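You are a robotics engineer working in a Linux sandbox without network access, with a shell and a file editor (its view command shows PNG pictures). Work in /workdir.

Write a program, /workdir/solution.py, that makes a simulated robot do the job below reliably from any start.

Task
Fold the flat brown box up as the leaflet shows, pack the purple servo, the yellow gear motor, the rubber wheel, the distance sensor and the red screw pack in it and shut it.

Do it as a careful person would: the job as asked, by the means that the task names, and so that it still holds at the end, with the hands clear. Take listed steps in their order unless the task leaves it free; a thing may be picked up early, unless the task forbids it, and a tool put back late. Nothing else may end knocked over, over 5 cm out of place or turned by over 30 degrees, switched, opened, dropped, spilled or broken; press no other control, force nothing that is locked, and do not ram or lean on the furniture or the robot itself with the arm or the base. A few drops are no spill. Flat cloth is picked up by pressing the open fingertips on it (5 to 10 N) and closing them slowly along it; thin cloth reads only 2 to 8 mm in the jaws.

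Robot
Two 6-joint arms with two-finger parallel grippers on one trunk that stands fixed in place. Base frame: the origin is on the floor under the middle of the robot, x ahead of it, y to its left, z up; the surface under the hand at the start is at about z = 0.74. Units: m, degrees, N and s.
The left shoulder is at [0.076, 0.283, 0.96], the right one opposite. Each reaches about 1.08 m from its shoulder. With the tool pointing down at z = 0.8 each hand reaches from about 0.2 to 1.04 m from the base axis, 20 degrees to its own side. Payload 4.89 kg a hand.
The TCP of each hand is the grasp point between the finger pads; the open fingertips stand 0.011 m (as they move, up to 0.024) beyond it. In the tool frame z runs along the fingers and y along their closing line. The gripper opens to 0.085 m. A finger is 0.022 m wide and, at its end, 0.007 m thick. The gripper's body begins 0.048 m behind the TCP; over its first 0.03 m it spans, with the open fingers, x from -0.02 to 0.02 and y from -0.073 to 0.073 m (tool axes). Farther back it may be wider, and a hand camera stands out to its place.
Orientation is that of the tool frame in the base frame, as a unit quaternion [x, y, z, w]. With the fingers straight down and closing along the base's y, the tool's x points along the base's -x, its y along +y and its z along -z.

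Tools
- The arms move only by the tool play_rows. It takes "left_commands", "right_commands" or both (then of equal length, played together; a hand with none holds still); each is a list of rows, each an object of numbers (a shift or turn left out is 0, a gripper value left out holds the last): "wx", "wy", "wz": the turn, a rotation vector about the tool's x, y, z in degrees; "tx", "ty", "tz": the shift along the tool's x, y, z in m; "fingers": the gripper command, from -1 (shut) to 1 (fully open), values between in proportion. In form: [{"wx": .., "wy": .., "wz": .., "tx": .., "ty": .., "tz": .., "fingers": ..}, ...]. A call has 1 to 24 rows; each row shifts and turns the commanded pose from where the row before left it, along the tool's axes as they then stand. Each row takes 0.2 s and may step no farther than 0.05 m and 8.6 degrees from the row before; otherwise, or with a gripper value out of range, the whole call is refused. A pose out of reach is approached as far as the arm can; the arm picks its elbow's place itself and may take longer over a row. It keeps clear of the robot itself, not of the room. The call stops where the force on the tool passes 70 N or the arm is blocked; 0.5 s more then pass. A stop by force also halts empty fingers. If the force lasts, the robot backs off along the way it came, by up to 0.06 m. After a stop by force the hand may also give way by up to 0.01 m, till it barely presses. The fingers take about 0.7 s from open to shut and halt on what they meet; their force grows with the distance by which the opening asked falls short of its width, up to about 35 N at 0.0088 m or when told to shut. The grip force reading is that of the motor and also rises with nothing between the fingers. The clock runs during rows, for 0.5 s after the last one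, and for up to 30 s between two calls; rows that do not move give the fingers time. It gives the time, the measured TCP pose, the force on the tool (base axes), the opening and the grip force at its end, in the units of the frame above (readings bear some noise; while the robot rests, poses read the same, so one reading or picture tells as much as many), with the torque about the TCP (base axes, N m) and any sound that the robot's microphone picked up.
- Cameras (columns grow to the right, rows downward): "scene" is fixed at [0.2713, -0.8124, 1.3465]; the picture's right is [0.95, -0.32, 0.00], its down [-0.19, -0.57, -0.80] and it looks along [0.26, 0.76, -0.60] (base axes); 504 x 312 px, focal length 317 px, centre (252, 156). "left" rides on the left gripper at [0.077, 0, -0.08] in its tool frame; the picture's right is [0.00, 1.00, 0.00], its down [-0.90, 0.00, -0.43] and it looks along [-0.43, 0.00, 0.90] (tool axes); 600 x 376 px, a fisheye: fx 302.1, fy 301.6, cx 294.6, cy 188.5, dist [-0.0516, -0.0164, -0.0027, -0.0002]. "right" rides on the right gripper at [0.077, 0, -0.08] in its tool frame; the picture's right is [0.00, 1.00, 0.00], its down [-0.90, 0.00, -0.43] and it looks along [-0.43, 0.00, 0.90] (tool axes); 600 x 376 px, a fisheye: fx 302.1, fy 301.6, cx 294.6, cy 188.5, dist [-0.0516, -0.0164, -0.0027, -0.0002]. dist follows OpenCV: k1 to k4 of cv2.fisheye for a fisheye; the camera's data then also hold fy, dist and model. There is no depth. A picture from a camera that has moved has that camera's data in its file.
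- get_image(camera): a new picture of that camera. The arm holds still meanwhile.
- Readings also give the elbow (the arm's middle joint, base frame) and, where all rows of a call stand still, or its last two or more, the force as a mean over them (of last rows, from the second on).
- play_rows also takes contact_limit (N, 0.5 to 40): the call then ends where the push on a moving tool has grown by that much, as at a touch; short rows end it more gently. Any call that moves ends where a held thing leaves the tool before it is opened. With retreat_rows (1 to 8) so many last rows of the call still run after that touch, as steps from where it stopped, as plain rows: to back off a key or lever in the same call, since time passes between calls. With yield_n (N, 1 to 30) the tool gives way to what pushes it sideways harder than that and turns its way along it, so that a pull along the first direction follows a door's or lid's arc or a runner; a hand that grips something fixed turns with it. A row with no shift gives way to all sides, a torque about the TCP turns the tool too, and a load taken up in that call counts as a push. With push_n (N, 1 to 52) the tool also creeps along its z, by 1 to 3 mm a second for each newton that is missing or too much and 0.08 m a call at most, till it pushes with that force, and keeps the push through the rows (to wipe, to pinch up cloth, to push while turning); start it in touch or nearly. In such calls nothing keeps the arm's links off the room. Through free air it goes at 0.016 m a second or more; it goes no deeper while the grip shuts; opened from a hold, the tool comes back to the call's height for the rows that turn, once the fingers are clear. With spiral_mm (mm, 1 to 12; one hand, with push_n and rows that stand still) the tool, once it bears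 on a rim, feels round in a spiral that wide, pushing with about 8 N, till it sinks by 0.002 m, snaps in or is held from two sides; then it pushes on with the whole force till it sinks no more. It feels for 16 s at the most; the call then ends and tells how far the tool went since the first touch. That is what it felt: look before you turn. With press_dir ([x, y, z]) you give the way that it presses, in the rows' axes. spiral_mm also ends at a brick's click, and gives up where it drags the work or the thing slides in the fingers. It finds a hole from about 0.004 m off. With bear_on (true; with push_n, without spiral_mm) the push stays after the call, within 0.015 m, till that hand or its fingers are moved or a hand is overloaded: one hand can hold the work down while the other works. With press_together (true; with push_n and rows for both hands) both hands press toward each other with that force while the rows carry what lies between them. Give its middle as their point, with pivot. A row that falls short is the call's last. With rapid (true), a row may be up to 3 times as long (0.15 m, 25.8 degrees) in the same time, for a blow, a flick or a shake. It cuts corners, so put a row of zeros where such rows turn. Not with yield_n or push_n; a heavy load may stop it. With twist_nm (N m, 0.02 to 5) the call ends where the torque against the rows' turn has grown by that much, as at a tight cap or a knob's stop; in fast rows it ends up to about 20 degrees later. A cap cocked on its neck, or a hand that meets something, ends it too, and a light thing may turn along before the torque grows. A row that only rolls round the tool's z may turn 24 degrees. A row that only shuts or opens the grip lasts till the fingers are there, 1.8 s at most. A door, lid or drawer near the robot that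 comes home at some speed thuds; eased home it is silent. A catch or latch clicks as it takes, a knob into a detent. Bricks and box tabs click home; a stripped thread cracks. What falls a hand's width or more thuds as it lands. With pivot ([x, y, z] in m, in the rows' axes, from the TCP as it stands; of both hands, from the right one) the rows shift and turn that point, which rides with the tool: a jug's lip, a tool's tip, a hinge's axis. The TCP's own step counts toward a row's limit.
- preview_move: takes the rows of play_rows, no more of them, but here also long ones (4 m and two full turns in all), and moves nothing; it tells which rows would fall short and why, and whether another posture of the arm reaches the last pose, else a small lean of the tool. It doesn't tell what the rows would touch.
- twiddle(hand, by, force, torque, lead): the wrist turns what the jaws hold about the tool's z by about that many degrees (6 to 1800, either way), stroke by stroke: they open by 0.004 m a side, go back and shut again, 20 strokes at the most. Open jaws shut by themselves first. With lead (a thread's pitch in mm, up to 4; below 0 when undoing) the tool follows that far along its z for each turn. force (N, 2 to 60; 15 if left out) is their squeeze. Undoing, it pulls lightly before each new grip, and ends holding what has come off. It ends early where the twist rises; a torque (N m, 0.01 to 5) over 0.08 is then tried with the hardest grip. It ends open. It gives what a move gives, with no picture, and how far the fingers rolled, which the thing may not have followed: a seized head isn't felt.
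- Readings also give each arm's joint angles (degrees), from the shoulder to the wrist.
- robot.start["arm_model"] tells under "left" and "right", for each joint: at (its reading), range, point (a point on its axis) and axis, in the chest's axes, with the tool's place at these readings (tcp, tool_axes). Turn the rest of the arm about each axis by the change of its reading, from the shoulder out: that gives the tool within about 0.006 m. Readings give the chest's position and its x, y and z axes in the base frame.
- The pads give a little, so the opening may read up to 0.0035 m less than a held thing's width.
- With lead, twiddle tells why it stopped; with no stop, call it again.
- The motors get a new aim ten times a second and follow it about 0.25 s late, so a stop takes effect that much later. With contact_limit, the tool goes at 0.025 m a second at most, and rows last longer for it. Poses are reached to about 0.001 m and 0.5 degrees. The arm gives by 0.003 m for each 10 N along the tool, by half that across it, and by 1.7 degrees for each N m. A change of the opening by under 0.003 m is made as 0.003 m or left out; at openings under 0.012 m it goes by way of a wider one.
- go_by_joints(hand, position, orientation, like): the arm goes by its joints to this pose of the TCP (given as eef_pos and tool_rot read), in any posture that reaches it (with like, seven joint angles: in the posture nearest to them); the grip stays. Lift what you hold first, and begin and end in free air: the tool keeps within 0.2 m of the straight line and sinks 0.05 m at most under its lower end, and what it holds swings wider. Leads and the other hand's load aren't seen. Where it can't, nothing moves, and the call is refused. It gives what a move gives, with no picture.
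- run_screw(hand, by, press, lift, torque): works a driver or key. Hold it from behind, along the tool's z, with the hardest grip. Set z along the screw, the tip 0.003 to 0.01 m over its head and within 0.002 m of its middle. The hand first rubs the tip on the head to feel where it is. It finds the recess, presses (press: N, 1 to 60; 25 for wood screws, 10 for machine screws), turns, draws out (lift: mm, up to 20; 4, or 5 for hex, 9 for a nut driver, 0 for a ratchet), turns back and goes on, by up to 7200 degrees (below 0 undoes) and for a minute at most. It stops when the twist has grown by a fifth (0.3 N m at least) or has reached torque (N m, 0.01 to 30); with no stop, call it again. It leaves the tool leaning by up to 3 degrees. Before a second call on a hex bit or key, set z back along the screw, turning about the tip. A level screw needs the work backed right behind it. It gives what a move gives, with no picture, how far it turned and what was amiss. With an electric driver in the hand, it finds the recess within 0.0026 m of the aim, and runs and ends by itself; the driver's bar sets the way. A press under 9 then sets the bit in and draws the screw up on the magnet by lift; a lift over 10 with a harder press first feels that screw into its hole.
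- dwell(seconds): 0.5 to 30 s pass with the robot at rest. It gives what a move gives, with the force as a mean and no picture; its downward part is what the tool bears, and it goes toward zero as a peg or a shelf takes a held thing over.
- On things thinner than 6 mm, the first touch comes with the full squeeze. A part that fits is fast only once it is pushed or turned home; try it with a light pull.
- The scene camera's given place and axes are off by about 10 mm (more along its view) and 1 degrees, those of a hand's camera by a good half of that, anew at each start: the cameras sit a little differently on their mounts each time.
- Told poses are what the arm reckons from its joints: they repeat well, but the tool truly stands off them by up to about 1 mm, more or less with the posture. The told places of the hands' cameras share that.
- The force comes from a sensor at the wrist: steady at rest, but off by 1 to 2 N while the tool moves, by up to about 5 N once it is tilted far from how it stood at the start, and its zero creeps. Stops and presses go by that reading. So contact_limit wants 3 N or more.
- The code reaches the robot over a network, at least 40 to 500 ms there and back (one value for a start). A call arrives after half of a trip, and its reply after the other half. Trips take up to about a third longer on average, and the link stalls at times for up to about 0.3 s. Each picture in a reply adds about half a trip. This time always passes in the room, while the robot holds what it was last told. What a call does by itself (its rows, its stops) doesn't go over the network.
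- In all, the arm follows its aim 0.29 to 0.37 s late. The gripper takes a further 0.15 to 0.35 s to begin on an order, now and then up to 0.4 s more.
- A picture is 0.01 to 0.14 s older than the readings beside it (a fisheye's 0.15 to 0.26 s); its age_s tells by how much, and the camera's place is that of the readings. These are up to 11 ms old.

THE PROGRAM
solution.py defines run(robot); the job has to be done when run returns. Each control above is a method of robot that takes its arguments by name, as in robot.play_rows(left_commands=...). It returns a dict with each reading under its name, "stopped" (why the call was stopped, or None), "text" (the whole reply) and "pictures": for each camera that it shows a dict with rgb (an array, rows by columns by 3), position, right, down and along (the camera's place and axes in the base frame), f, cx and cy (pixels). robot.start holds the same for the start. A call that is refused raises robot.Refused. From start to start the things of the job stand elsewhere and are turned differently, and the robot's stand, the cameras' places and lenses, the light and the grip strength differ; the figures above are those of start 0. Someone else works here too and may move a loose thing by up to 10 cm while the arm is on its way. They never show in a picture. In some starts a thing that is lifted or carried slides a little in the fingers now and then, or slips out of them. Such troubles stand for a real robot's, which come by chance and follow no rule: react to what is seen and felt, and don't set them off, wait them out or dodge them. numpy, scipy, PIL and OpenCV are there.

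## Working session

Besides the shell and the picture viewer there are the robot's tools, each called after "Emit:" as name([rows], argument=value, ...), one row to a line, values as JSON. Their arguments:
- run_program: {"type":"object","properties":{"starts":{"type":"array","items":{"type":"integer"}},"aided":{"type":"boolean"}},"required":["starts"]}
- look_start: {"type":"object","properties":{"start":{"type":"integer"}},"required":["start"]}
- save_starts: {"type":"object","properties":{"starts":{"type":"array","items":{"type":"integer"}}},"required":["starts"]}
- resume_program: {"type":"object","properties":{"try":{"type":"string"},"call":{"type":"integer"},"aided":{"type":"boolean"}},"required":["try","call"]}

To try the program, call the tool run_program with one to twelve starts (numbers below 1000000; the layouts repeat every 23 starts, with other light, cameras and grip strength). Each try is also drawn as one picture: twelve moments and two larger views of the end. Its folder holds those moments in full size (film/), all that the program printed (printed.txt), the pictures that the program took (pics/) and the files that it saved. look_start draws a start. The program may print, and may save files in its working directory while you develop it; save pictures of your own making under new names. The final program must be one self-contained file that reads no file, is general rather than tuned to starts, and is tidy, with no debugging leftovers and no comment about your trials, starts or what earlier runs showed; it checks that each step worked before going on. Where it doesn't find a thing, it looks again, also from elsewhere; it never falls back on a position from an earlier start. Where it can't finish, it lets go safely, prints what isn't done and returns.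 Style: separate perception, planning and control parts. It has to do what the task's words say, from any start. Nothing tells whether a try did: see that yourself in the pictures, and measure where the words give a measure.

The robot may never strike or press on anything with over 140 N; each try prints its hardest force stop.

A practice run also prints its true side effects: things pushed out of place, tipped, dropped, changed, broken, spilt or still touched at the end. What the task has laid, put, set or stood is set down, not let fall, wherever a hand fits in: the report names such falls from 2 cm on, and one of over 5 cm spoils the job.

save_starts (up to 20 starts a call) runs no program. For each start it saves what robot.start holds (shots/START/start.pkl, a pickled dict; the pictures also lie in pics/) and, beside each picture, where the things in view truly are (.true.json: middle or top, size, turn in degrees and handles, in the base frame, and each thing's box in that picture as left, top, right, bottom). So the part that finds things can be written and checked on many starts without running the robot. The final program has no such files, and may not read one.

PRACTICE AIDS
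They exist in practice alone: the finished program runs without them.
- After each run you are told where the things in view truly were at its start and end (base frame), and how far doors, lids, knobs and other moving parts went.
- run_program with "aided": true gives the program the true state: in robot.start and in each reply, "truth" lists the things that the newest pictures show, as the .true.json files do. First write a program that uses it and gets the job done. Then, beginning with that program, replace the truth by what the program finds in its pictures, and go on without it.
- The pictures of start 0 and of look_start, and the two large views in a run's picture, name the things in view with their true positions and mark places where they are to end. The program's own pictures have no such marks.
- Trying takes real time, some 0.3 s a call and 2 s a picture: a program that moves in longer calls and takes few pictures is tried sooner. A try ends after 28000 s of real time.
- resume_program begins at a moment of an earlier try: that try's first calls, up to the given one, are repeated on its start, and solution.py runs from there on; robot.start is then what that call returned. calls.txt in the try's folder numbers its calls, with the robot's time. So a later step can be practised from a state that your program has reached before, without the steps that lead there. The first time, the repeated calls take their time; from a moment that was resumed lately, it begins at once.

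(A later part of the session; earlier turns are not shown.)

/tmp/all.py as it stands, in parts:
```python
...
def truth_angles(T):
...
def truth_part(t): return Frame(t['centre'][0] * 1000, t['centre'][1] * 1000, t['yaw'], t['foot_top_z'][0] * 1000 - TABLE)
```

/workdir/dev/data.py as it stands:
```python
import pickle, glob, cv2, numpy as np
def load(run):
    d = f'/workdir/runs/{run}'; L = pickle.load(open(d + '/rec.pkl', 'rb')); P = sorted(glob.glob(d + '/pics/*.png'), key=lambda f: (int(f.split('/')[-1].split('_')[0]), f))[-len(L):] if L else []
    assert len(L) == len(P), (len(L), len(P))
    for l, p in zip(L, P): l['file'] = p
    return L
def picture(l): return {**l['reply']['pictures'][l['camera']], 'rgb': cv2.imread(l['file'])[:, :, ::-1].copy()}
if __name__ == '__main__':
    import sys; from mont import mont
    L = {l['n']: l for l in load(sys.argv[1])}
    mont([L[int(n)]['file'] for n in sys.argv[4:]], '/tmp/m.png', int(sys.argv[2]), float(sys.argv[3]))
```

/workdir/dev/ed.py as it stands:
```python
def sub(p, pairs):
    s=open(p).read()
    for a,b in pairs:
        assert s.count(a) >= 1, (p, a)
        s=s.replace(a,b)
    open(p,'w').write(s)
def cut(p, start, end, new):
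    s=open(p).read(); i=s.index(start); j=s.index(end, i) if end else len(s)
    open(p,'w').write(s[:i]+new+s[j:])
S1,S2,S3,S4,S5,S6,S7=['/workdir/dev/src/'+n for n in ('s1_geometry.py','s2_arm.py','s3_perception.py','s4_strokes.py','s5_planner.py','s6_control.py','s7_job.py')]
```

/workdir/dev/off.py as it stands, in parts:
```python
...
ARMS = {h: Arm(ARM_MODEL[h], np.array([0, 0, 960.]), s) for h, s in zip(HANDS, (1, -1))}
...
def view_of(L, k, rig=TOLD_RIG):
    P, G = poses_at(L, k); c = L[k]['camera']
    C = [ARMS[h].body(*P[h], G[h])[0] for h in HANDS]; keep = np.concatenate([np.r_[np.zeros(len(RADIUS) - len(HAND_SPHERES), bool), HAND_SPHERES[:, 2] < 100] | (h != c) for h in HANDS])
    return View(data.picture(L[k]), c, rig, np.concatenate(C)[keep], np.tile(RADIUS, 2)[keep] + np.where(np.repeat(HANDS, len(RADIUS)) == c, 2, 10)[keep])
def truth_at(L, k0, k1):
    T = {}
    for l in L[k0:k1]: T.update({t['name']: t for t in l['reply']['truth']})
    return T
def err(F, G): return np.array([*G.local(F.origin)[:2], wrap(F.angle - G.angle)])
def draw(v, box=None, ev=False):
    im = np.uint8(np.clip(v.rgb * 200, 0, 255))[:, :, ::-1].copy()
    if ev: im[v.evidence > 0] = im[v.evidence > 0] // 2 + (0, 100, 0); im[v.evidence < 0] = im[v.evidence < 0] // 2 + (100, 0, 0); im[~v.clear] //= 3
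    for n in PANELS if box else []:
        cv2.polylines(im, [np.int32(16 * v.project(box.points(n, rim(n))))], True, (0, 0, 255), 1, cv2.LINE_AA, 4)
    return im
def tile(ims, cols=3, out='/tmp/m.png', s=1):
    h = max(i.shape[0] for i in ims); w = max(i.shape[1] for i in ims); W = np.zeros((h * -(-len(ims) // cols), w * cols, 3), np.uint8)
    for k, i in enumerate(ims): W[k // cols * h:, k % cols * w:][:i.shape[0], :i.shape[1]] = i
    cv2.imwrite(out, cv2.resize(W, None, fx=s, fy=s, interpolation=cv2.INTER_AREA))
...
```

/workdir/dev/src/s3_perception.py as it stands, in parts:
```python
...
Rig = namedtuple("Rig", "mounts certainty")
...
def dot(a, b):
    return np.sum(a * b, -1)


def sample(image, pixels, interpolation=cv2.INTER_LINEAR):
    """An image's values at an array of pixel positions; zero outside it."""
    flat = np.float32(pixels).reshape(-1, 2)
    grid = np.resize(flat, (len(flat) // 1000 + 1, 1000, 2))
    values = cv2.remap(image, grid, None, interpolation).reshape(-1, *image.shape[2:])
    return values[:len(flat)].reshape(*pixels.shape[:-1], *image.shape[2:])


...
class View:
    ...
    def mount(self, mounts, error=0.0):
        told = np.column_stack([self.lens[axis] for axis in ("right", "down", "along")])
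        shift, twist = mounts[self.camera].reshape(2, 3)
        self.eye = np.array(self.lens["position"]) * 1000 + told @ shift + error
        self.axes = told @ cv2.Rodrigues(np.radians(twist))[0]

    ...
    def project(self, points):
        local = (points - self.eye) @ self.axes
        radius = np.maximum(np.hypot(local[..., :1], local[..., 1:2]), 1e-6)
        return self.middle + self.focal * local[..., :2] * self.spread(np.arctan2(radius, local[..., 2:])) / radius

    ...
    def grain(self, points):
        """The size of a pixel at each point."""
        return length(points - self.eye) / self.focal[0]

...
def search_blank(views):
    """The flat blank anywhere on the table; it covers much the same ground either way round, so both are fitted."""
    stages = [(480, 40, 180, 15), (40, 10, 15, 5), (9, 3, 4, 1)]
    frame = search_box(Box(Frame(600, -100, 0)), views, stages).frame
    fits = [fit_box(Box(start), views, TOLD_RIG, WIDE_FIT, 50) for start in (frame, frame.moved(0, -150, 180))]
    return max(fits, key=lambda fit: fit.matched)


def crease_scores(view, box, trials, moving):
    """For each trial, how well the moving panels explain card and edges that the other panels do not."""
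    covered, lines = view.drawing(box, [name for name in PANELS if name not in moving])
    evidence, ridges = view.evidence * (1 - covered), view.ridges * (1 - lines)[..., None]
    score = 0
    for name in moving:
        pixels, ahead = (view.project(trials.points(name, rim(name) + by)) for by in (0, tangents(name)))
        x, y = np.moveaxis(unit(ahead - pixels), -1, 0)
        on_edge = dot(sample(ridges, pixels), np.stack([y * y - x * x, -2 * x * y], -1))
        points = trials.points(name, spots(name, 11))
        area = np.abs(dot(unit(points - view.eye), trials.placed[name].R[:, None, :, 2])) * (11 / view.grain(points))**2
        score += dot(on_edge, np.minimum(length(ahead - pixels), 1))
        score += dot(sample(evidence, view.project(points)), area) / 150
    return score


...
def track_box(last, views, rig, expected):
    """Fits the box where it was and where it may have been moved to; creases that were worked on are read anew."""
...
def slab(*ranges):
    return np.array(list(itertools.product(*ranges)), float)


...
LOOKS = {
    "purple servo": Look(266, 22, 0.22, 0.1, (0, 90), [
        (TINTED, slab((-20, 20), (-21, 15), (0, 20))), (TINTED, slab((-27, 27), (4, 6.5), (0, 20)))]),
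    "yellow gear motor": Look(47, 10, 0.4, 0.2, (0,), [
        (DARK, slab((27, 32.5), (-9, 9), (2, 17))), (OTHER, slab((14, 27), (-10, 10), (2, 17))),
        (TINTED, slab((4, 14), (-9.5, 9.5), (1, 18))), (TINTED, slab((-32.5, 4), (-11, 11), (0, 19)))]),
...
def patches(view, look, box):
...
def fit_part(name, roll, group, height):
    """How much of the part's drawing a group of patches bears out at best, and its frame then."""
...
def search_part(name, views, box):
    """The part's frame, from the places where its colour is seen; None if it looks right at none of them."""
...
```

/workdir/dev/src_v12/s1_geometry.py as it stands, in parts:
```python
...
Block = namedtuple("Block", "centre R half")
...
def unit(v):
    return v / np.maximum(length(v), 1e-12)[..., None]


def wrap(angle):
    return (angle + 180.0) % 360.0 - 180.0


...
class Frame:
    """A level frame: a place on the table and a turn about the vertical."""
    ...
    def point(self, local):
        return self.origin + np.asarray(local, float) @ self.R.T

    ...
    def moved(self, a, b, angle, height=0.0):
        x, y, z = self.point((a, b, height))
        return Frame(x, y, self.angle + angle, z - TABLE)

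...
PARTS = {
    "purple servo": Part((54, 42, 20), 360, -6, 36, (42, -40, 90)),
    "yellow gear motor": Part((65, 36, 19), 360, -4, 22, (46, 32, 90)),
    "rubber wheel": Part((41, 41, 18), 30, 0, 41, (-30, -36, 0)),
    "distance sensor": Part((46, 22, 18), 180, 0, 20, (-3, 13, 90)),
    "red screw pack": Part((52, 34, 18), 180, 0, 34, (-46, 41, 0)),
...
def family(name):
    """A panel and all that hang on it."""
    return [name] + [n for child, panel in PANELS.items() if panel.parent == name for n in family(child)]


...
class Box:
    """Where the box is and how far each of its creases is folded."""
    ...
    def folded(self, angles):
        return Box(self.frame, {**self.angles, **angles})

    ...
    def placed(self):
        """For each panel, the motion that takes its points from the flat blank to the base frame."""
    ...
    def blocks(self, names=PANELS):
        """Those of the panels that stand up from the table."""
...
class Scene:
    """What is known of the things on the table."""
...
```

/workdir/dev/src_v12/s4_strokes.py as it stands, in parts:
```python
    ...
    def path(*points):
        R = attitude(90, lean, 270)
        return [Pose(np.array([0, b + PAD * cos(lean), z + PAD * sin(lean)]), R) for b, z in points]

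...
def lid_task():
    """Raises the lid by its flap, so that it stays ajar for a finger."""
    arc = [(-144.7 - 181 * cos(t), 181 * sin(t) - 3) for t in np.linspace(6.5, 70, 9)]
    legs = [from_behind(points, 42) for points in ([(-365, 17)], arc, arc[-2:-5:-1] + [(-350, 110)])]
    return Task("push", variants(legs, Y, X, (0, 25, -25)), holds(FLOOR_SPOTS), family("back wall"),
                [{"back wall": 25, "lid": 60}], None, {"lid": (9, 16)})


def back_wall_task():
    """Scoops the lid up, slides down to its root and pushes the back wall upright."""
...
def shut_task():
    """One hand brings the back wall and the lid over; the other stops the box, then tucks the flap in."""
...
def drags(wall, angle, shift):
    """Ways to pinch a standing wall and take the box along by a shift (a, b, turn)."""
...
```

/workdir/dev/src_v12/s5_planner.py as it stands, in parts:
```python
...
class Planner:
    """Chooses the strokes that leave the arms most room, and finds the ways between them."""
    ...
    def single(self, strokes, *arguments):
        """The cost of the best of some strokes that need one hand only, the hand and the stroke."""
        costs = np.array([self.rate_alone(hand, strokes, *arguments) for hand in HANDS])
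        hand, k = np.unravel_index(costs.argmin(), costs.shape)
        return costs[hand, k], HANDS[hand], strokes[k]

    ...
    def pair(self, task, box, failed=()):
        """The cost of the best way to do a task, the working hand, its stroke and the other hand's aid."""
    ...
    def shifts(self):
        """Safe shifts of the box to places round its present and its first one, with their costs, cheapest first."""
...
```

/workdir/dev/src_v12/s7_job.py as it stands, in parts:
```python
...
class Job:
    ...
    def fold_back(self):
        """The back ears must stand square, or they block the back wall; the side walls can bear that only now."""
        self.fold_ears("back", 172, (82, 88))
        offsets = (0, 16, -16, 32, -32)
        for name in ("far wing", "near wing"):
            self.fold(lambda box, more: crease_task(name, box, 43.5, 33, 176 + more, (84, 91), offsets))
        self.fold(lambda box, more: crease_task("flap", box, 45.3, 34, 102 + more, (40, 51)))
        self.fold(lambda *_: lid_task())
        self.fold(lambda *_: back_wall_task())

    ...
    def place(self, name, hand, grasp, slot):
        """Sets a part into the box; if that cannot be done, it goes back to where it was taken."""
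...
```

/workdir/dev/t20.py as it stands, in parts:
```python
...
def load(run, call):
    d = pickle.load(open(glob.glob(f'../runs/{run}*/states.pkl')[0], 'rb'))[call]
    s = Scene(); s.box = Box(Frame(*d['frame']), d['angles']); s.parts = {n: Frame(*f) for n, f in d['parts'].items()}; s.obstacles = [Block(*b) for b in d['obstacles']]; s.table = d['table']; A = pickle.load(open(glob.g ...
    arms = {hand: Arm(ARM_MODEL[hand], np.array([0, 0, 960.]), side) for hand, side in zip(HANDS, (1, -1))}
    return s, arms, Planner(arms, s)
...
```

```bash
cd /workdir/dev; export OMP_NUM_THREADS=1; cat > t41.py <<'EOF'
from off import *
def scene_of(d):
    s = Scene(); s.box = Box(Frame(*d['frame']), d['angles']); s.parts = {n: Frame(*f) for n, f in d['parts'].items()}; s.obstacles = [Block(*b) for b in d['obstacles']]; s.table = d['table']; s.home = Frame(*d['home']); return s
if __name__ == '__main__':
    SS = pickle.load(open('../runs/081_start367/states.pkl','rb')); print(sorted(SS))
    for n in (484, 504):
        s = scene_of(SS[n]); P = Planner(ARMS, s); print(n, s.box.frame.origin, s.box.frame.angle, s.home.origin, s.home.angle, {k: round(float(v)) for k, v in s.box.angles.items()})
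        for nm, task in (('lid', lid_task()), ('bw', back_wall_task()), ('shut', shut_task())):
            t = time.time(); c = P.pair(task, s.box)[:2]; print(nm, c, time.time() - t)
        sh = list(P.shifts()); print(len(sh), 'shifts')
    task = lid_task(); box = s.box
    walls = [name for name in ("front wall", "far side", "near side") if box.angles[name] > 65]
    k = 0
    for size, shift in sh:
        c = P.pair(task, Box(box.frame.moved(*shift), box.angles))[0]
        if c < np.inf:
            strokes = [stroke for wall in walls for stroke in drags(wall, box.angles[wall], shift)]
            print(np.round(shift), round(size, 1), round(c, 1), P.single(strokes, box.frame, box.blocks(family("lid")))[:2]); k += 1
            if k > 8: break
    L = data.load('081_start367'); ks = [k for k, l in enumerate(L) if 501 < l['n'] <= 504]
    V = [view_of(L, k, Rig(*SS[504]['rig'])) for k in ks]
    tile([draw(v, s.box) for v in V] + [draw(v, s.box.folded({'lid': 17}), True) for v in V])
EOF
python3 t41.py
```

```text
[46, 76, 96, 121, 140, 159, 178, 197, 216, 240, 259, 283, 316, 337, 357, 380, 400, 441, 461, 484, 504]
484 [ 388.43 -253.72  740.  ] 21.305458369993776 [ 443.36 -218.22  740.  ] 20.909496131698138 {'floor': 0, 'front wall': 90, 'wall top': 90, 'inner wall': 90, 'back wall': 0, 'lid': 0, 'flap': 46, 'far side': 90, 'far wing': 89, 'far front ear': 90, 'far back ear': 90, 'near side': 90, 'near wing': 89, 'near front ear': 90, 'near back ear': 89}
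lid (np.float64(0.15), 'right') 0.3214988708496094
bw (np.float64(1.7177493585217962), 'right') 0.18381810188293457
shut (np.float64(2.9287015163222945), 'right') 0.17916512489318848
97 shifts
504 [ 386.32 -252.    740.  ] 21.145074873197274 [ 443.36 -218.22  740.  ] 20.909496131698138 {'floor': 0, 'front wall': 90, 'wall top': 90, 'inner wall': 90, 'back wall': 118, 'lid': 7, 'flap': 46, 'far side': 90, 'far wing': 90, 'far front ear': 90, 'far back ear': 90, 'near side': 90, 'near wing': 89, 'near front ear': 90, 'near back ear': 89}
lid (inf, None) 0.19817662239074707
bw (inf, None) 0.18612456321716309
shut (inf, None) 0.019316911697387695
167 shifts
```

View /tmp/m.png

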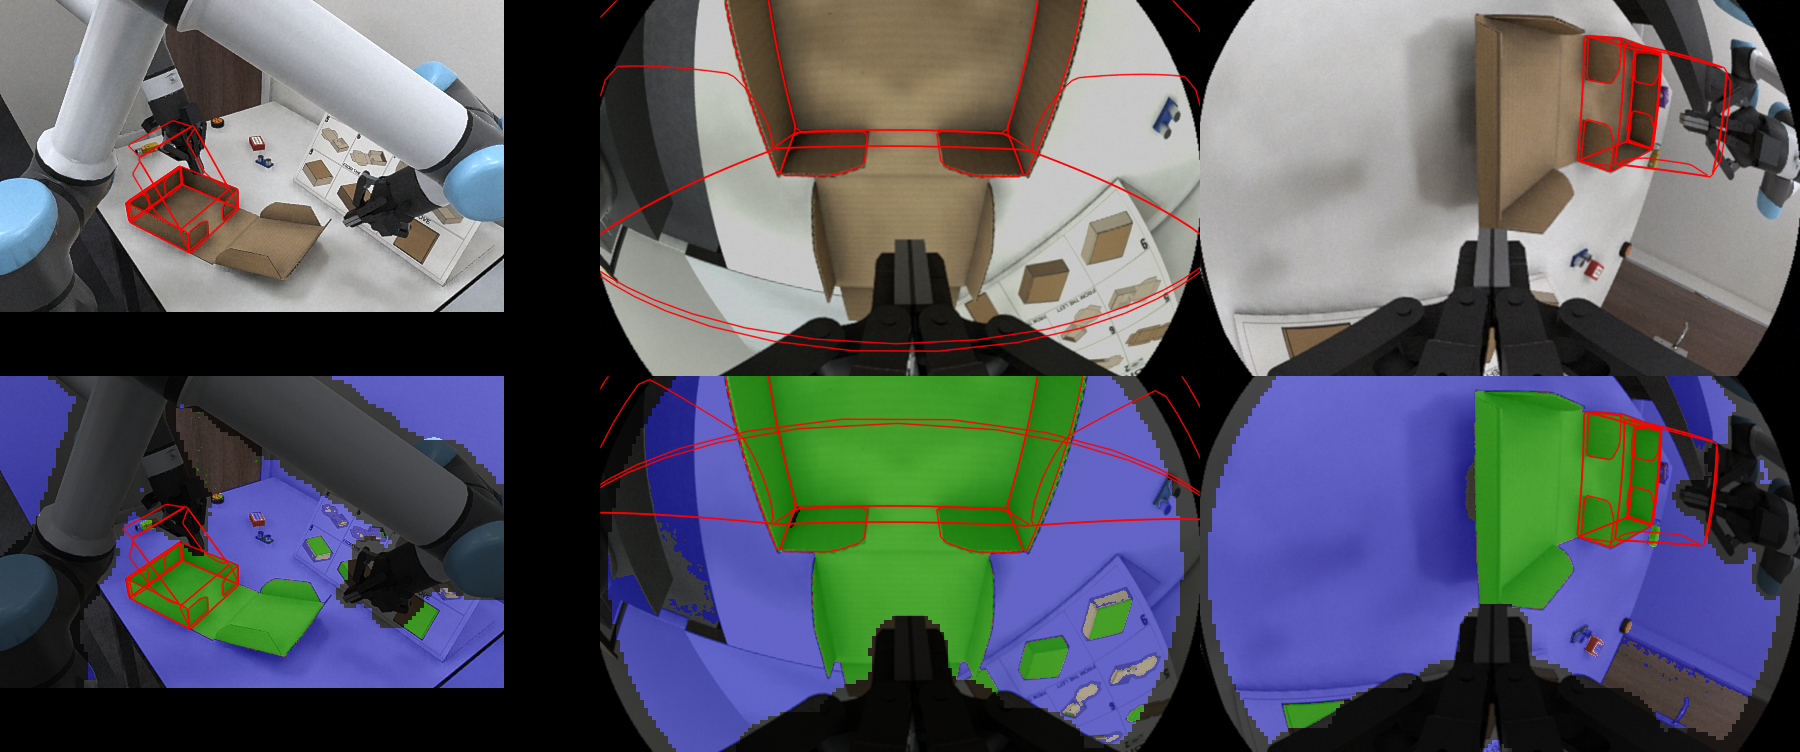

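```bash
cd /workdir/dev; export OMP_NUM_THREADS=1; nproc; cat > t42.py <<'EOF'
from off import *
import re, multiprocessing as mp
USUAL = {'l': {'lid': 16}, 'bw': {'back wall': 40, 'lid': 33}, 'shut': {'back wall': 90, 'lid': 90}}
def cases(run):
    try: SS = pickle.load(open(f'../runs/{run}/states.pkl', 'rb')); log = open(f'../runs/{run}/log.txt').read()
    except Exception: return []
    out = []
    for m in re.finditer(r'^#(\d+) \d+s (?:BAD )?(bw=(\S+) )?l=(\S+)', log, re.M):
        n = int(m[1]); prev = [k for k in SS if k < n]
        if not prev or n not in SS: continue
        kind = 'l' if not m[2] else 'shut' if SS[max(prev)]['angles']['back wall'] > 20 and len([1 for f in SS[n]['parts'].values() if f[3] > 1]) > 3 else 'bw'
        out.append((run, n, max(prev), kind, m[0]))
    return out
def work(c):
    run, n, p, kind, line = c
    SS = pickle.load(open(f'../runs/{run}/states.pkl', 'rb')); L = data.load(run); ks = [k for k, l in enumerate(L) if n - 3 < l['n'] <= n]
    rig = Rig(*SS[p]['rig']); last = Box(Frame(*SS[n]['frame']), SS[p]['angles'])
    if kind == 'shut': last = last.folded({'back wall': 90., 'lid': 59., 'flap': 90.})
    b = track_box(last, [view_of(L, k, rig) for k in ks], rig, USUAL[kind]).box
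    A = truth_angles({t['name']: {**t, 'seen': L[k]['n']} for k in range(max(ks[0] - 3, 0), ks[-1] + 1) for t in L[k]['reply']['truth']})
    return run, n, kind, line, [round(float(b.angles[k])) for k in ('back wall', 'lid')], [round(float(SS[n]['angles'][k])) for k in ('back wall', 'lid')], [round(A.get(k, -99)) for k in ('back wall', 'lid')]
if __name__ == '__main__':
    import os
    C = [c for r in sorted(os.listdir('../runs')) if r[:3] in sys.argv[1].split(',') for c in cases(r)]; print(len(C))
    with mp.Pool(os.cpu_count()) as p:
        for run, n, kind, line, new, old, true in p.imap(work, C):
            if max(abs(new[0] - old[0]), abs(new[1] - old[1])) > 2 or 'BAD' in line or abs(sum(new) - sum(true)) > 5 and kind != 'bw': print(run, n, kind, 'new', new, 'old', old, 'true', true, 'BAD' in line)
EOF
python3 - <<'EOF'
from ed import *
sub(S3, [("""        area = np.abs(dot(unit(points - view.eye), trials.placed[name].R[:, None, :, 2])) * (11 / view.grain(points))**2
""", """        facing = np.abs(dot(unit(points - view.eye), trials.placed[name].R[:, None, :, 2]))
        area = facing * np.minimum(11 / view.grain(points), 30)**2
""")])
sub(S7, [("176 + more, (84, 91), offsets", "182 + more / 2, (85, 91), offsets")])
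EOF
time python3 t42.py 080,081
```

```text
1
81
080_start351 797 shut new [95, 91] old [91, 92] true [90, 92] False
080_start353 478 l new [0, 0] old [0, 0] true [0, 0] True
080_start355 459 l new [1, 3] old [1, 3] true [-5, 12] True
080_start355 479 l new [3, 8] old [5, 5] true [5, 5] True
080_start355 499 l new [2, 13] old [5, 9] true [3, 12] False
080_start355 521 bw new [7, 14] old [6, 15] true [4, 18] True
080_start356 490 bw new [1, 23] old [3, 20] true [-99, 25] True
080_start357 528 bw new [1, 16] old [1, 16] true [-99, 18] True
080_start359 470 l new [0, 0] old [0, 0] true [0, 0] True
081_start347 470 l new [0, 2] old [1, 0] true [0, 3] True
081_start358 533 l new [0, 0] old [0, 0] true [-6, 8] True
081_start358 573 bw new [0, 18] old [0, 18] true [-1, 20] True
081_start358 711 shut new [92, 92] old [95, 91] true [90, 91] False
081_start360 563 bw new [0, 22] old [0, 22] true [0, 22] True
081_start361 531 bw new [3, 21] old [3, 21] true [0, 26] True
081_start362 498 l new [0, 0] old [0, 0] true [0, 0] True
081_start362 540 bw new [6, 24] old [6, 24] true [3, 28] True
081_start363 557 bw new [5, 23] old [5, 23] true [-99, 25] True
081_start365 740 shut new [95, 91] old [95, 91] true [90, 90] False
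081_start366 504 l new [0, 0] old [0, 0] true [-9, 12] True
081_start366 544 bw new [2, 15] old [1, 16] true [1, 17] True
081_start367 504 l new [-1, 18] old [118, 7] true [0, 17] True
081_start368 519 l new [0, 0] old [0, 0] true [-9, 12] True
real	1m5.197s
user	2m4.204s
sys	0m4.412s
```

```bash
cd /workdir/dev; export OMP_NUM_THREADS=1; grep -E 'not all|@' ../runs/08[01]*/log.txt | cut -c1-190 | sed 's/..\/runs\///; s/\/log.txt//'; python3 - <<'EOF'
from off import *
L = data.load('081_start367'); N = next(k for k in range(1, len(L)) if L[k]['camera'] == 'scene')
V = [view_of(L, k) for k in range(N)]; print([(l['n'], l['camera']) for l in L[:N]])
fit = search_blank(V[:5]); T = truth_at(L, 0, N)
for n in PARTS:
    print(n, np.array(T[n]['centre']) * 1000, [(lambda F: F and err(F, truth_part(T[n])))(search_part(n, V[:k], fit.box)) for k in (5, 9, N)])
tile([draw(v) for v in V[:6]])
EOF
```

```text
080_start347:#39 86s @633,-138,57 e0.6,-0.4,-0.0 leaf -190,-26,0 ser 0,-2,-0 mot 0,1,2 whe -1,0,0 sen 3,-1,-1 pac -3,-0,0
080_start348:#34 72s @438,-190,-20 e-0.0,-0.1,-0.1 leaf -6,1,0 ser -0,-2,0 mot 2,4,4 whe -1,-1,0 sen 2,2,-1 pac -2,-1,0
080_start349:#36 66s @739,-154,-12 e0.4,0.9,0.1 leaf 1076,-278,872 notruth ser -2,0,0 mot 4,2,0 whe -3,1,0 sen 3,2,-0 pac -2,1,-1
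080_start350:#32 55s @460,-105,-5 e-0.1,1.6,0.1 leaf 2,10,0 ser 3,-2,0 mot 3,-3,-0 whe 1,-2,0 sen -3,1,-0 pac 2,-6,0
080_start351:#34 63s @365,-31,-5 e0.8,0.9,-0.0 leaf -2,9,0 ser 1,-1,-0 mot 2,2,-0 whe -3,1,0 sen 2,3,0 pac -1,2,0
080_start352:#32 58s @494,-219,-9 e0.1,-0.2,0.1 leaf 1,4,0 ser 1,-1,-2 mot -2,-0,-0 whe 1,-1,0 sen -0,-2,1 pac -2,-0,-0
080_start353:#32 60s @440,-162,-23 e-0.0,0.4,-0.0 leaf 1,6,0 ser 2,-1,-3 mot -4,-1,-2 whe 0,1,0 sen -1,2,-1 pac 3,1,0
080_start354:#32 60s @449,-127,6 e-0.3,1.0,0.1 leaf 1,11,0 ser -3,-0,-2 mot 2,-2,-1 whe 1,-2,0 sen -1,-2,0 pac 1,2,1
080_start355:#36 65s @321,-77,-1 e-1.0,0.3,0.2 leaf -1,8,0 ser 3,-0,-9 mot 1,-1,-1 whe -1,1,0 sen 1,0,-0 pac 1,0,0
080_start356:#35 64s @400,-159,2 e-0.2,0.5,0.1 leaf -1,10,0 ser -1,-0,-2 mot 0,-1,0 whe -1,-0,0 sen 0,2,0 pac 1,1,0
080_start357:#35 61s @439,-156,-15 e1.4,0.9,-0.1 leaf -1,12,0 ser 1,3,0 mot 3,-1,-0 whe 3,1,0 sen 1,3,-0 pac -3,-0,-0
080_start359:#32 71s @484,-103,9 e0.2,0.7,-0.0 leaf 1,7,0 ser -2,-2,2 mot -1,0,1 whe 1,1,0 sen -0,3,0 pac 2,-1,0
081_start347:#37 81s @633,-138,57 e0.6,-0.4,0.0 leaf 963,-95,872 notruth ser 1,-1,1 mot -0,1,2 whe -1,-0,0 sen 3,-0,0 pac -2,-1,0
081_start358:#35 61s @470,-79,-5 e0.2,-0.3,-0.1 leaf 2,1,0 ser 2,-0,-1 mot 1,-2,-4 whe -1,0,0 sen 2,2,-1 pac -2,-1,0
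081_start360:#35 62s @401,-163,1 e0.2,1.1,-0.0 leaf -1,7,0 ser -3,-7,169 mot 3,-1,2 whe -2,-2,0 sen -0,3,-0 pac 2,-2,0
081_start361:#33 60s @445,-41,-14 e0.6,0.5,0.1 leaf 3,9,0 ser -2,-2,-0 mot 3,1,2 whe 2,-1,0 sen -2,-5,-0 pac 2,0,1
081_start362:#31 63s @368,-161,-13 e-0.7,0.7,-0.0 leaf -3,6,0 ser -1,2,-2 mot 3,-2,-5 whe 2,0,0 sen -1,1,0 pac -2,-0,0
081_start363:#35 73s @652,-154,77 e0.5,-1.0,-0.1 leaf 933,18,872 notruth ser 2,-0,-3 mot -0,-2,2 whe -1,-1,0 sen -2,-2,1 pac 1,-2,0
081_start364:#33 57s @396,-164,-14 e0.5,-0.5,0.0 leaf -2,7,0 ser 1,-0,-1 mot -0,0,-2 whe -1,1,0 sen -1,-2,0 pac -1,-0,0
081_start365:#33 60s @414,-138,-15 e-0.1,-0.1,-0.2 leaf -3,7,0 ser 1,0,-2 mot 2,2,0 whe 1,-1,0 sen 1,1,1 pac -0,-1,0
081_start366:#33 69s @482,-202,7 e0.4,0.4,0.0 leaf -0,12,0 ser 0,-1,1 mot -0,2,0 whe -0,-3,0 sen -2,0,0 pac 1,-2,0
081_start367:#13 not all: box True leaf 1 parts 4
081_start367:#21 not all: box True leaf 1 parts 4
081_start367:#25 not all: box True leaf 1 parts 4
081_start367:#46 108s @443,-218,21 e-0.1,-1.3,-0.0 leaf -2,10,0 ser 1,-1,-2 mot NONE whe 1,-2,0 sen 1,3,-1 pac -1,-3,-0
081_start368:#35 63s @424,-108,-8 e0.8,-0.0,0.0 leaf -6,3,0 ser 0,-2,2 mot 0,-3,1 whe 2,-0,0 sen -3,2,1 pac 1,-2,-1
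081_start369:#33 59s @431,-229,4 e-0.2,-0.9,-0.1 leaf -4,9,0 ser -1,0,-2 mot 0,0,1 whe -0,-1,0 sen 1,2,-1 pac -1,-0,1
[(5, 'scene'), (8, 'left'), (9, 'right'), (12, 'left'), (13, 'right'), (16, 'left'), (17, 'right'), (20, 'left'), (21, 'right'), (24, 'left'), (25, 'right'), (29, 'left'), (32, 'left'), (35, 'left'), (38, 'right'), (40, 'right'), (42, 'right')]
purple servo [295.  -2. 750.] [array([-5.12,  3.77,  0.  ]), array([-2.29,  5.04,  3.  ]), array([-1.53,  2.95, -1.5 ])]
yellow gear motor [431.  53. 749.] [None, None, None]
rubber wheel [675.  75. 749.] [array([  5.44,  -8.55, -46.  ]), array([  3.7 ,  -6.39, -26.5 ]), array([  3.7 ,  -6.39, -26.5 ])]
distance sensor [ 661. -182.  749.] [array([   0.07,   11.37, -179.5 ]), array([1.31, 2.48, 0.5 ]), array([  1.26,   0.67, 179.  ])]
red screw pack [701. -94. 749.] [array([ 6.  , -9.98,  1.  ]), array([ 5.25, -9.15, -0.5 ]), array([-0.79,  0.19,  1.  ])]
```

View /tmp/m.png

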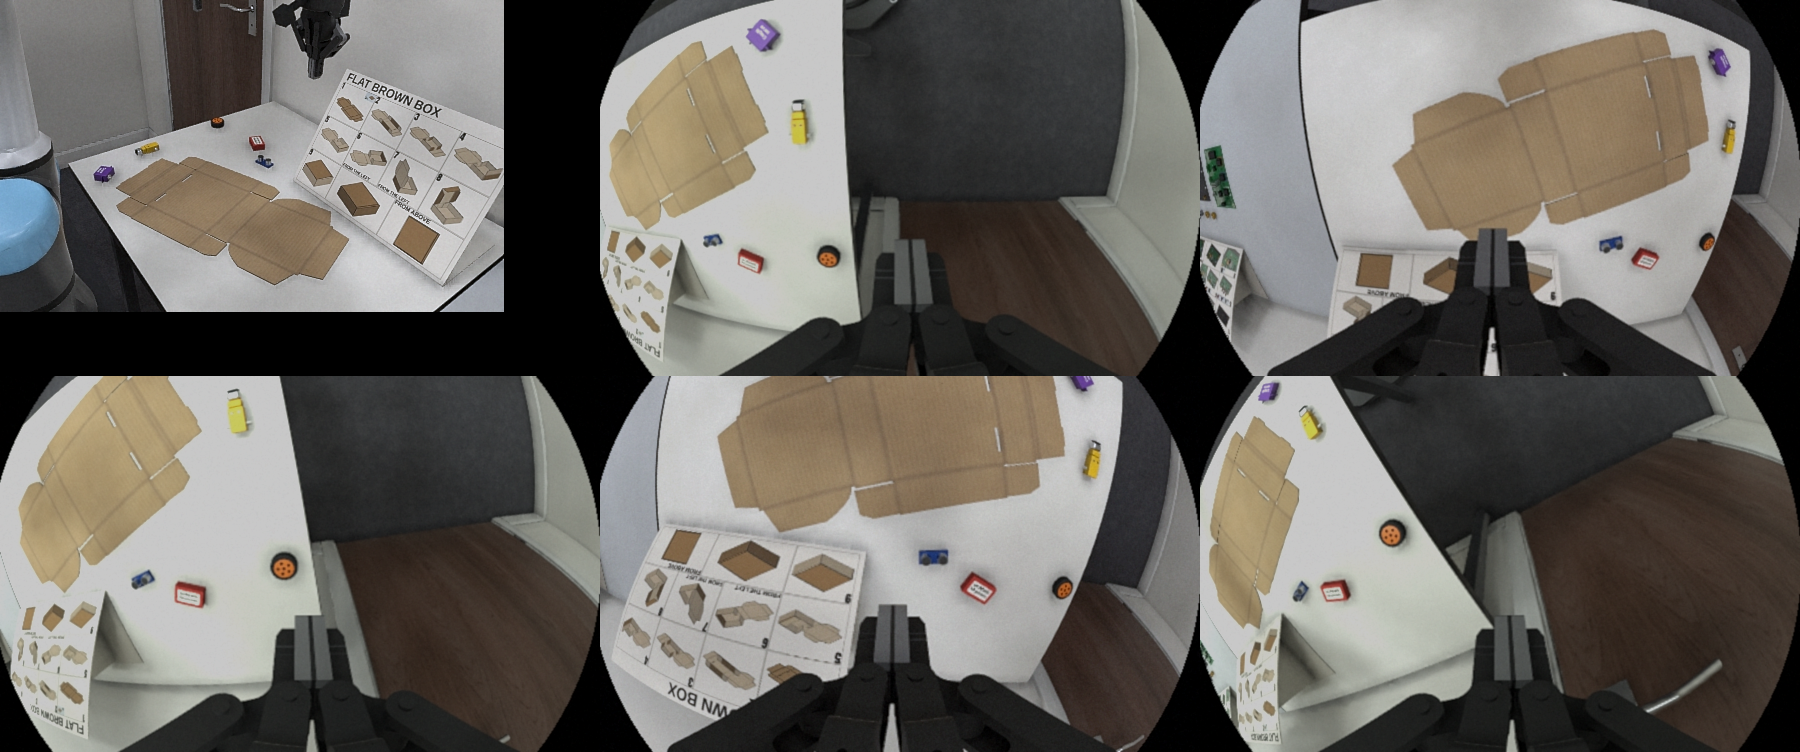

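```bash
cd /workdir/dev; export OMP_NUM_THREADS=1; cat data.py; python3 - <<'EOF'
from off import *
L = data.load('081_start367'); N = next(k for k in range(1, len(L)) if L[k]['camera'] == 'scene')
V = [view_of(L, k) for k in range(N)]; fit = search_blank(V[:5]); T = truth_at(L, 0, N); n = 'yellow gear motor'; F = truth_part(T[n]); look = LOOKS[n]
for v in V: v.mount(fit.rig.mounts)
for k, v in enumerate(V):
    px = v.project(F.point(slab(np.linspace(-26, -2, 6), np.linspace(-5, 5, 3), [19])))
    if not sample(np.uint8(v.clear), px, cv2.INTER_NEAREST).all(): continue
    hsv = sample(cv2.cvtColor(v.rgb, cv2.COLOR_RGB2HSV), px, cv2.INTER_NEAREST); raw = np.median(sample(v.lens['rgb'], px, cv2.INTER_NEAREST), 0)
    ps = [p for p in patches(v, look, fit.box)]
    print(k, L[k]['camera'], np.median(hsv, 0), raw, [(np.round(p.place[:2]), round(p.doubt, 1), round(fit_part(n, 0, [p], 0)[0], 2)) for p in ps])
EOF
ls ../shots | wc -l; ls ../runs | wc -l; ls ../runs/*/rec.pkl | wc -l
```

```text
import pickle, glob, cv2, numpy as np
def load(run):
    d = f'/workdir/runs/{run}'; L = pickle.load(open(d + '/rec.pkl', 'rb')); P = sorted(glob.glob(d + '/pics/*.png'), key=lambda f: (int(f.split('/')[-1].split('_')[0]), f))[-len(L):] if L else []
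    assert len(L) == len(P), (len(L), len(P))
    for l, p in zip(L, P): l['file'] = p
    return L
def picture(l): return {**l['reply']['pictures'][l['camera']], 'rgb': cv2.imread(l['file'])[:, :, ::-1].copy()}
if __name__ == '__main__':
    import sys; from mont import mont
    L = {l['n']: l for l in load(sys.argv[1])}
    mont([L[int(n)]['file'] for n in sys.argv[4:]], '/tmp/m.png', int(sys.argv[2]), float(sys.argv[3]))
0 scene [46.14  0.73  0.91] [203.  165.   51.5] [(array([442.,  55.]), np.float64(5.8), np.float64(0.47))]
1 left [56.07  0.64  1.  ] [255.  244.   90.5] [(array([438.,  56.]), np.float64(1.6), np.float64(0.27))]
2 right [46.7   0.76  0.94] [210.  169.   45.5] [(array([442.,  55.]), np.float64(3.1), np.float64(0.51))]
3 left [60.    0.53  1.  ] [255.  255.  120.5] [(array([433.,  60.]), np.float64(1.5), np.float64(-0.48))]
4 right [47.35  0.79  1.01] [217. 174.  42.] [(array([441.,  54.]), np.float64(2.3), np.float64(0.56))]
5 left [59.81  0.61  1.  ] [254.5 253.5  99. ] [(array([441.,  57.]), np.float64(2.1), np.float64(-0.08))]
8 right [46.93  0.74  0.95] [233.  188.5  54. ] [(array([437.,  59.]), np.float64(4.1), np.float64(0.42))]
9 left [59.79  0.55  1.  ] [255.  254.  114.5] [(array([438.,  53.]), np.float64(1.5), np.float64(-0.4))]
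12 left [47.9   0.75  0.86] [220. 188.  56.] [(array([438.,  60.]), np.float64(2.9), np.float64(0.57))]
15 right [47.11  0.77  1.  ] [217.5 174.   42.5] [(array([440.,  57.]), np.float64(2.8), np.float64(0.55))]
23
176
117
```

```bash
cd /workdir/dev; export OMP_NUM_THREADS=1; cat > t43.py <<'EOF'
from off import *
import os
TOP = {'purple servo': slab(np.linspace(-14, 14, 6), np.linspace(-16, 10, 6), [20]), 'yellow gear motor': slab(np.linspace(-26, -2, 6), np.linspace(-5, 5, 3), [19]),
       'rubber wheel': slab(np.linspace(-10, 10, 7), np.linspace(-10, 10, 7), [18]), 'distance sensor': slab(np.linspace(-22, 22, 16), np.linspace(-10, 10, 8), [2]), 'red screw pack': slab(np.linspace(-25, 25, 14), np.linspace(-16, 16, 10), [18])}
seen, out = set(), []
for run in sorted(os.listdir('../runs'), reverse=True):
    st = run.split('start')[-1]
    if st in seen or not os.path.exists(f'../runs/{run}/rec.pkl'): continue
    try: L = data.load(run); SS = pickle.load(open(f'../runs/{run}/states.pkl', 'rb')); rig = Rig(*SS[max(SS)]['rig'])
    except Exception as e: continue
    if len(L) < 40 or 'truth' not in L[0]['reply']: continue
    seen.add(st)
    for k, l in enumerate(L):
        if l['camera'] == 'scene' and k: continue
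        single = k and abs(L[k - 1]['n'] - l['n']) > 1 and (k + 1 == len(L) or L[k + 1]['n'] - l['n'] > 1)
        if l['n'] > 45 and not single: continue
        v = None
        for t in l['reply']['truth']:
            n = t['name']
            if n not in TOP or t['tilt'] > 10: continue
            v = v or view_of(L, k, rig); P = truth_part(t).point(TOP[n]); px = v.project(P)
            if v.grain(P[0]) > 2.6 and l['camera'] != 'scene' or not sample(np.uint8(v.clear), px, cv2.INTER_NEAREST).all(): continue
            hsv = sample(cv2.cvtColor(v.rgb, cv2.COLOR_RGB2HSV), px, cv2.INTER_NEAREST); hsv[:, 0] = wrap(hsv[:, 0] - LOOKS[n].hue)
            ok = np.abs(hsv[:, 0]) < 40
            if ok.sum() < 5: continue
            hsv = hsv[ok]; top = hsv[np.argsort(-hsv[:, 1] * hsv[:, 2])[:max(len(hsv) // 2, 4)]]
            out.append((n, st, l['n'], l['camera'], float(v.grain(P[0])), *np.median(top, 0)))
pickle.dump(out, open('hsv.pkl', 'wb')); print(len(seen), len(out))
EOF
time python3 t43.py; python3 - <<'EOF'
from off import *
out = pickle.load(open('hsv.pkl', 'rb'))
for n in PARTS:
    for lab, f in (('near', lambda o: o[4] < 1.0), ('far', lambda o: o[4] >= 1.0)):
        A = np.array([o[5:] for o in out if o[0] == n and f(o)]); A[:, 0] += LOOKS[n].hue
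        print(n, lab, len(A), LOOKS[n][:4]); print(np.percentile(A, [0, 1, 5, 50, 95, 99, 100], axis=0).T)
EOF
```

```text
68 4970
purple servo near 292 (266, 22, 0.22, 0.1)
[[256.14 259.98 261.11 264.58 268.47 270.29 272.31]
 [  0.36   0.38   0.4    0.48   0.59   0.62   0.63]
 [  0.57   0.6    0.63   0.74   0.87   0.9    0.97]]
purple servo far 586 (266, 22, 0.22, 0.1)
[[260.35 262.02 263.29 266.25 269.86 273.41 276.49]
 [  0.26   0.35   0.41   0.56   0.61   0.63   0.65]
 [  0.33   0.49   0.55   0.71   0.85   0.91   1.  ]]
yellow gear motor near 379 (47, 10, 0.4, 0.2)
[[30.82 31.7  44.1  46.02 47.69 50.37 54.39]
 [ 0.39  0.39  0.57  0.71  0.83  0.86  0.91]
 [ 0.19  0.53  0.79  0.95  1.08  1.13  1.25]]
yellow gear motor far 723 (47, 10, 0.4, 0.2)
[[31.13 34.12 45.25 47.05 48.57 55.53 60.  ]
 [ 0.37  0.44  0.59  0.79  0.86  0.88  0.89]
 [ 0.44  0.62  0.76  0.95  1.05  1.09  1.18]]
rubber wheel near 307 (20, 9, 0.35, 0.36)
[[19.03 19.94 20.42 22.62 25.31 31.35 32.24]
 [ 0.38  0.39  0.55  0.62  0.76  0.78  0.8 ]
 [ 0.6   0.62  0.83  0.98  1.11  1.18  1.32]]
rubber wheel far 745 (20, 9, 0.35, 0.36)
[[19.32 20.78 22.48 24.12 25.7  27.01 33.31]
 [ 0.07  0.45  0.56  0.72  0.78  0.8   0.82]
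 [ 0.16  0.65  0.73  0.88  0.99  1.02  1.06]]
distance sensor near 262 (226, 16, 0.24, 0.1)
[[222.17 222.55 223.34 225.2  227.32 227.82 228.35]
 [  0.28   0.29   0.32   0.52   0.67   0.71   0.72]
 [  0.34   0.35   0.4    0.49   0.73   0.77   0.78]]
distance sensor far 760 (226, 16, 0.24, 0.1)
[[219.19 222.15 223.17 224.64 227.79 231.87 237.81]
 [  0.17   0.22   0.31   0.56   0.67   0.69   0.72]
 [  0.26   0.32   0.36   0.46   0.54   0.61   0.71]]
red screw pack near 237 (0, 13, 0.3, 0.2)
[[ 1.68  1.92  2.06  2.96  4.32 31.76 32.09]
 [ 0.4   0.4   0.59  0.64  0.67  0.68  0.7 ]
 [ 0.41  0.57  0.62  0.71  0.8   0.89  0.93]]
red screw pack far 679 (0, 13, 0.3, 0.2)
[[ 0.49  1.66  2.27  3.45  5.19  6.91 33.41]
 [ 0.25  0.3   0.34  0.53  0.65  0.66  0.7 ]
 [ 0.46  0.54  0.58  0.71  0.81  0.88  0.97]]
real	0m30.555s
user	0m28.250s
sys	0m1.328s
```

```bash
cd /workdir/dev; export OMP_NUM_THREADS=1; python3 - <<'EOF'
from off import *
import os
out = pickle.load(open('hsv.pkl', 'rb'))
for n, lo in (('rubber wheel', 6.3), ('yellow gear motor', 3)):
    O = sorted([o for o in out if o[0] == n and o[5] > lo], key=lambda o: -o[5])
    print(n, [(o[1], o[2], o[3][0], round(o[4], 1), round(float(o[5]) + LOOKS[n].hue, 1), round(float(o[6]), 2), round(float(o[7]), 2)) for o in O])
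for n in ('distance sensor', 'purple servo', 'red screw pack'):
    O = sorted([o for o in out if o[0] == n], key=lambda o: o[6])[:10]
    print(n, [(o[1], o[2], o[3][0], round(o[4], 1), round(float(o[5]) + LOOKS[n].hue, 1), round(float(o[6]), 2), round(float(o[7]), 2)) for o in O])
# card statistics and burn
R = []
for run in sorted(os.listdir('../runs'), reverse=True):
    if not os.path.exists(f'../runs/{run}/rec.pkl') or run.split('start')[1] in [r[0] for r in R]: continue
    try: L = data.load(run)
    except Exception: continue
    if len(L) < 40 or L[0]['n'] > 8: continue
    for k in range(1, 10):
        v = view_of(L, k); raw = v.lens['rgb']; c = v.evidence > 0
        if c.sum() < 3000: continue
        hsv = cv2.cvtColor(v.rgb, cv2.COLOR_RGB2HSV)[c]
        R.append((run.split('start')[1], L[k]['n'], (raw[v.clear].min(1) > 250).mean(), (raw[c][:, 0] > 250).mean(), *np.percentile(hsv[:, 0], [3, 50, 97]), *np.percentile(hsv[:, 1], [50, 97])))
A = np.array([r[2:] for r in R]); print(len(R)); print(np.percentile(A, [0, 1, 50, 95, 99, 100], axis=0).T)
print([(r[0], r[1], np.round(r[2:], 2)) for r in sorted(R, key=lambda r: -r[3])[:6]])
EOF
```

```text
rubber wheel [('171', 6, 'r', 1.2, 33.3, 0.41, 0.44), ('171', 4, 's', 2.6, 32.3, 0.39, 0.62), ('171', 32, 'r', 0.6, 32.2, 0.39, 0.6), ('171', 36, 'r', 0.6, 31.8, 0.38, 0.62), ('171', 24, 'r', 0.6, 31.7, 0.38, 0.6), ('171', 28, 'r', 0.6, 31.6, 0.38, 0.6), ('141', 29, 'r', 1.5, 30.0, 0.21, 0.17), ('250', 412, 'l', 1.5, 28.8, 0.61, 0.92), ('352', 622, 'l', 1.2, 28.1, 0.62, 0.97), ('251', 510, 'l', 0.8, 27.8, 0.64, 1.0), ('150', 8, 'l', 1.7, 27.8, 0.68, 0.94), ('347', 9, 'r', 2.1, 27.6, 0.65, 0.94), ('365', 621, 'l', 1.5, 27.1, 0.68, 0.88), ('144', 30, 'r', 1.5, 26.9, 0.74, 0.99), ('202', 37, 'r', 2.2, 26.9, 0.72, 0.91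), ('347', 37, 'r', 2.5, 26.8, 0.65, 0.88), ('349', 564, 'l', 0.8, 26.7, 0.55, 1.02), ('202', 9, 'r', 1.8, 26.7, 0.71, 0.96), ('319', 411, 'l', 1.5, 26.7, 0.63, 0.94), ('144', 453, 'l', 0.7, 26.7, 0.7, 0.95), ('351', 29, 'r', 1.5, 26.5, 0.73, 0.96), ('150', 33, 'l', 2.2, 26.5, 0.67, 0.86), ('144', 458, 'r', 1.4, 26.4, 0.52, 1.0), ('142', 32, 'l', 2.2, 26.4, 0.67, 0.96), ('357', 8, 'l', 1.6, 26.3, 0.7, 0.9)]
yellow gear motor [('367', 12, 'l', 1.4, 60.0, 0.54, 1.0), ('367', 16, 'l', 1.7, 60.0, 0.63, 1.0), ('367', 24, 'l', 1.4, 60.0, 0.55, 1.0), ('144', 458, 'r', 1.2, 60.0, 0.53, 1.0), ('367', 45, 'l', 2.0, 57.6, 0.69, 1.01), ('367', 8, 'l', 1.5, 56.8, 0.67, 1.0), ('349', 508, 'l', 1.0, 56.4, 0.72, 1.0), ('139', 31, 'l', 2.0, 55.9, 0.63, 1.0), ('250', 412, 'l', 1.3, 54.4, 0.67, 1.0), ('144', 435, 'r', 0.8, 54.4, 0.66, 1.0), ('144', 9, 'r', 2.5, 54.1, 0.66, 1.0), ('347', 9, 'r', 1.8, 53.7, 0.66, 1.0), ('363', 13, 'r', 1.9, 52.7, 0.85, 1.0), ('251', 472, 'l', 0.7, 52.2, 0.65, 1.0), ('140', 464, 'l', 1.1, 51.7, 0.6, 1.0), ('150', 457, 'l', 1.0, 51.3, 0.73, 1.0), ('141', 454, 'l', 0.8, 51.3, 0.6, 1.0), ('251', 31, 'l', 2.3, 51.2, 0.77, 1.0), ('347', 8, 'l', 1.6, 51.1, 0.54, 1.02), ('144', 27, 'r', 1.5, 50.7, 0.78, 1.0), ('352', 622, 'l', 0.8, 50.7, 0.62, 0.99), ('140', 35, 'l', 2.2, 50.7, 0.68, 1.02), ('363', 28, 'r', 1.6, 50.6, 0.79, 1.0), ('347', 37, 'r', 2.2, 50.4, 0.71, 0.98), ('351', 753, 'l', 1.0, 50.3, 0.53, 1.0), ('144', 420, 'r', 0.8, 50.1, 0.53, 1.0), ('150', 8, 'l', 2.0, 50.1, 0.72, 0.99)]
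distance sensor [('202', 9, 'r', 2.5, 237.8, 0.17, 0.56), ('322', 5, 's', 3.8, 235.1, 0.2, 0.51), ('368', 5, 's', 3.6, 229.4, 0.2, 0.48), ('363', 9, 'r', 2.5, 228.8, 0.2, 0.55), ('248', 9, 'r', 2.5, 231.3, 0.2, 0.57), ('361', 32, 'l', 2.5, 225.4, 0.21, 0.56), ('154', 32, 'l', 2.5, 227.3, 0.22, 0.51), ('140', 5, 's', 3.5, 229.1, 0.22, 0.44), ('140', 9, 'r', 2.5, 225.7, 0.22, 0.54), ('240', 5, 's', 3.6, 233.3, 0.22, 0.37)]
purple servo [('140', 552, 'l', 1.3, 267.9, 0.26, 0.98), ('144', 477, 'l', 1.1, 260.5, 0.3, 0.91), ('361', 574, 'l', 1.2, 262.6, 0.31, 0.86), ('360', 34, 'l', 1.8, 262.7, 0.33, 0.87), ('362', 30, 'l', 1.8, 262.9, 0.33, 0.83), ('351', 753, 'l', 1.0, 264.9, 0.34, 0.94), ('316', 31, 'l', 1.8, 261.7, 0.35, 0.83), ('347', 571, 'l', 1.3, 260.4, 0.36, 0.92), ('321', 481, 'l', 0.7, 256.1, 0.36, 0.81), ('355', 35, 'l', 1.7, 262.8, 0.37, 0.84)]
red screw pack [('150', 5, 's', 3.3, 3.4, 0.25, 0.76), ('151', 9, 'r', 2.5, 4.6, 0.25, 0.78), ('361', 9, 'r', 2.6, 6.0, 0.26, 0.69), ('354', 31, 'l', 2.4, 4.6, 0.27, 0.75), ('336', 9, 'r', 2.4, 4.1, 0.28, 0.72), ('165', 5, 's', 3.6, 2.8, 0.28, 0.77), ('317', 13, 'r', 2.2, 4.7, 0.29, 0.68), ('319', 5, 's', 3.8, 2.7, 0.3, 0.71), ('140', 5, 's', 3.7, 6.5, 0.3, 0.66), ('145', 9, 'r', 2.3, 3.3, 0.3, 0.75)]
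662
[[ 0.    0.    0.    0.07  0.24  0.64]
 [ 0.    0.    0.    0.    0.    0.01]
 [22.86 25.84 30.91 32.81 33.98 37.39]
 [25.41 31.5  33.77 35.08 36.41 39.72]
 [29.7  33.26 36.09 38.19 41.36 43.94]
 [ 0.3   0.31  0.34  0.37  0.43  0.46]
 [ 0.32  0.34  0.42  0.49  0.58  0.69]]
[('367', 20, array([ 0.1 ,  0.01, 23.  , 25.41, 29.7 ,  0.34,  0.63])), ('356', 8, array([ 0.03,  0.01, 32.03, 33.49, 35.03,  0.37,  0.46])), ('140', 8, array([ 0.01,  0.01, 30.78, 32.5 , 34.55,  0.34,  0.37])), ('149', 8, array([ 0.  ,  0.01, 31.44, 33.34, 34.92,  0.34,  0.41])), ('156', 12, array([ 0.08,  0.01, 34.13, 35.72, 37.61,  0.32,  0.35])), ('140', 12, array([ 0.01,  0.01, 29.77, 31.53, 33.35,  0.35,  0.38]))]
```

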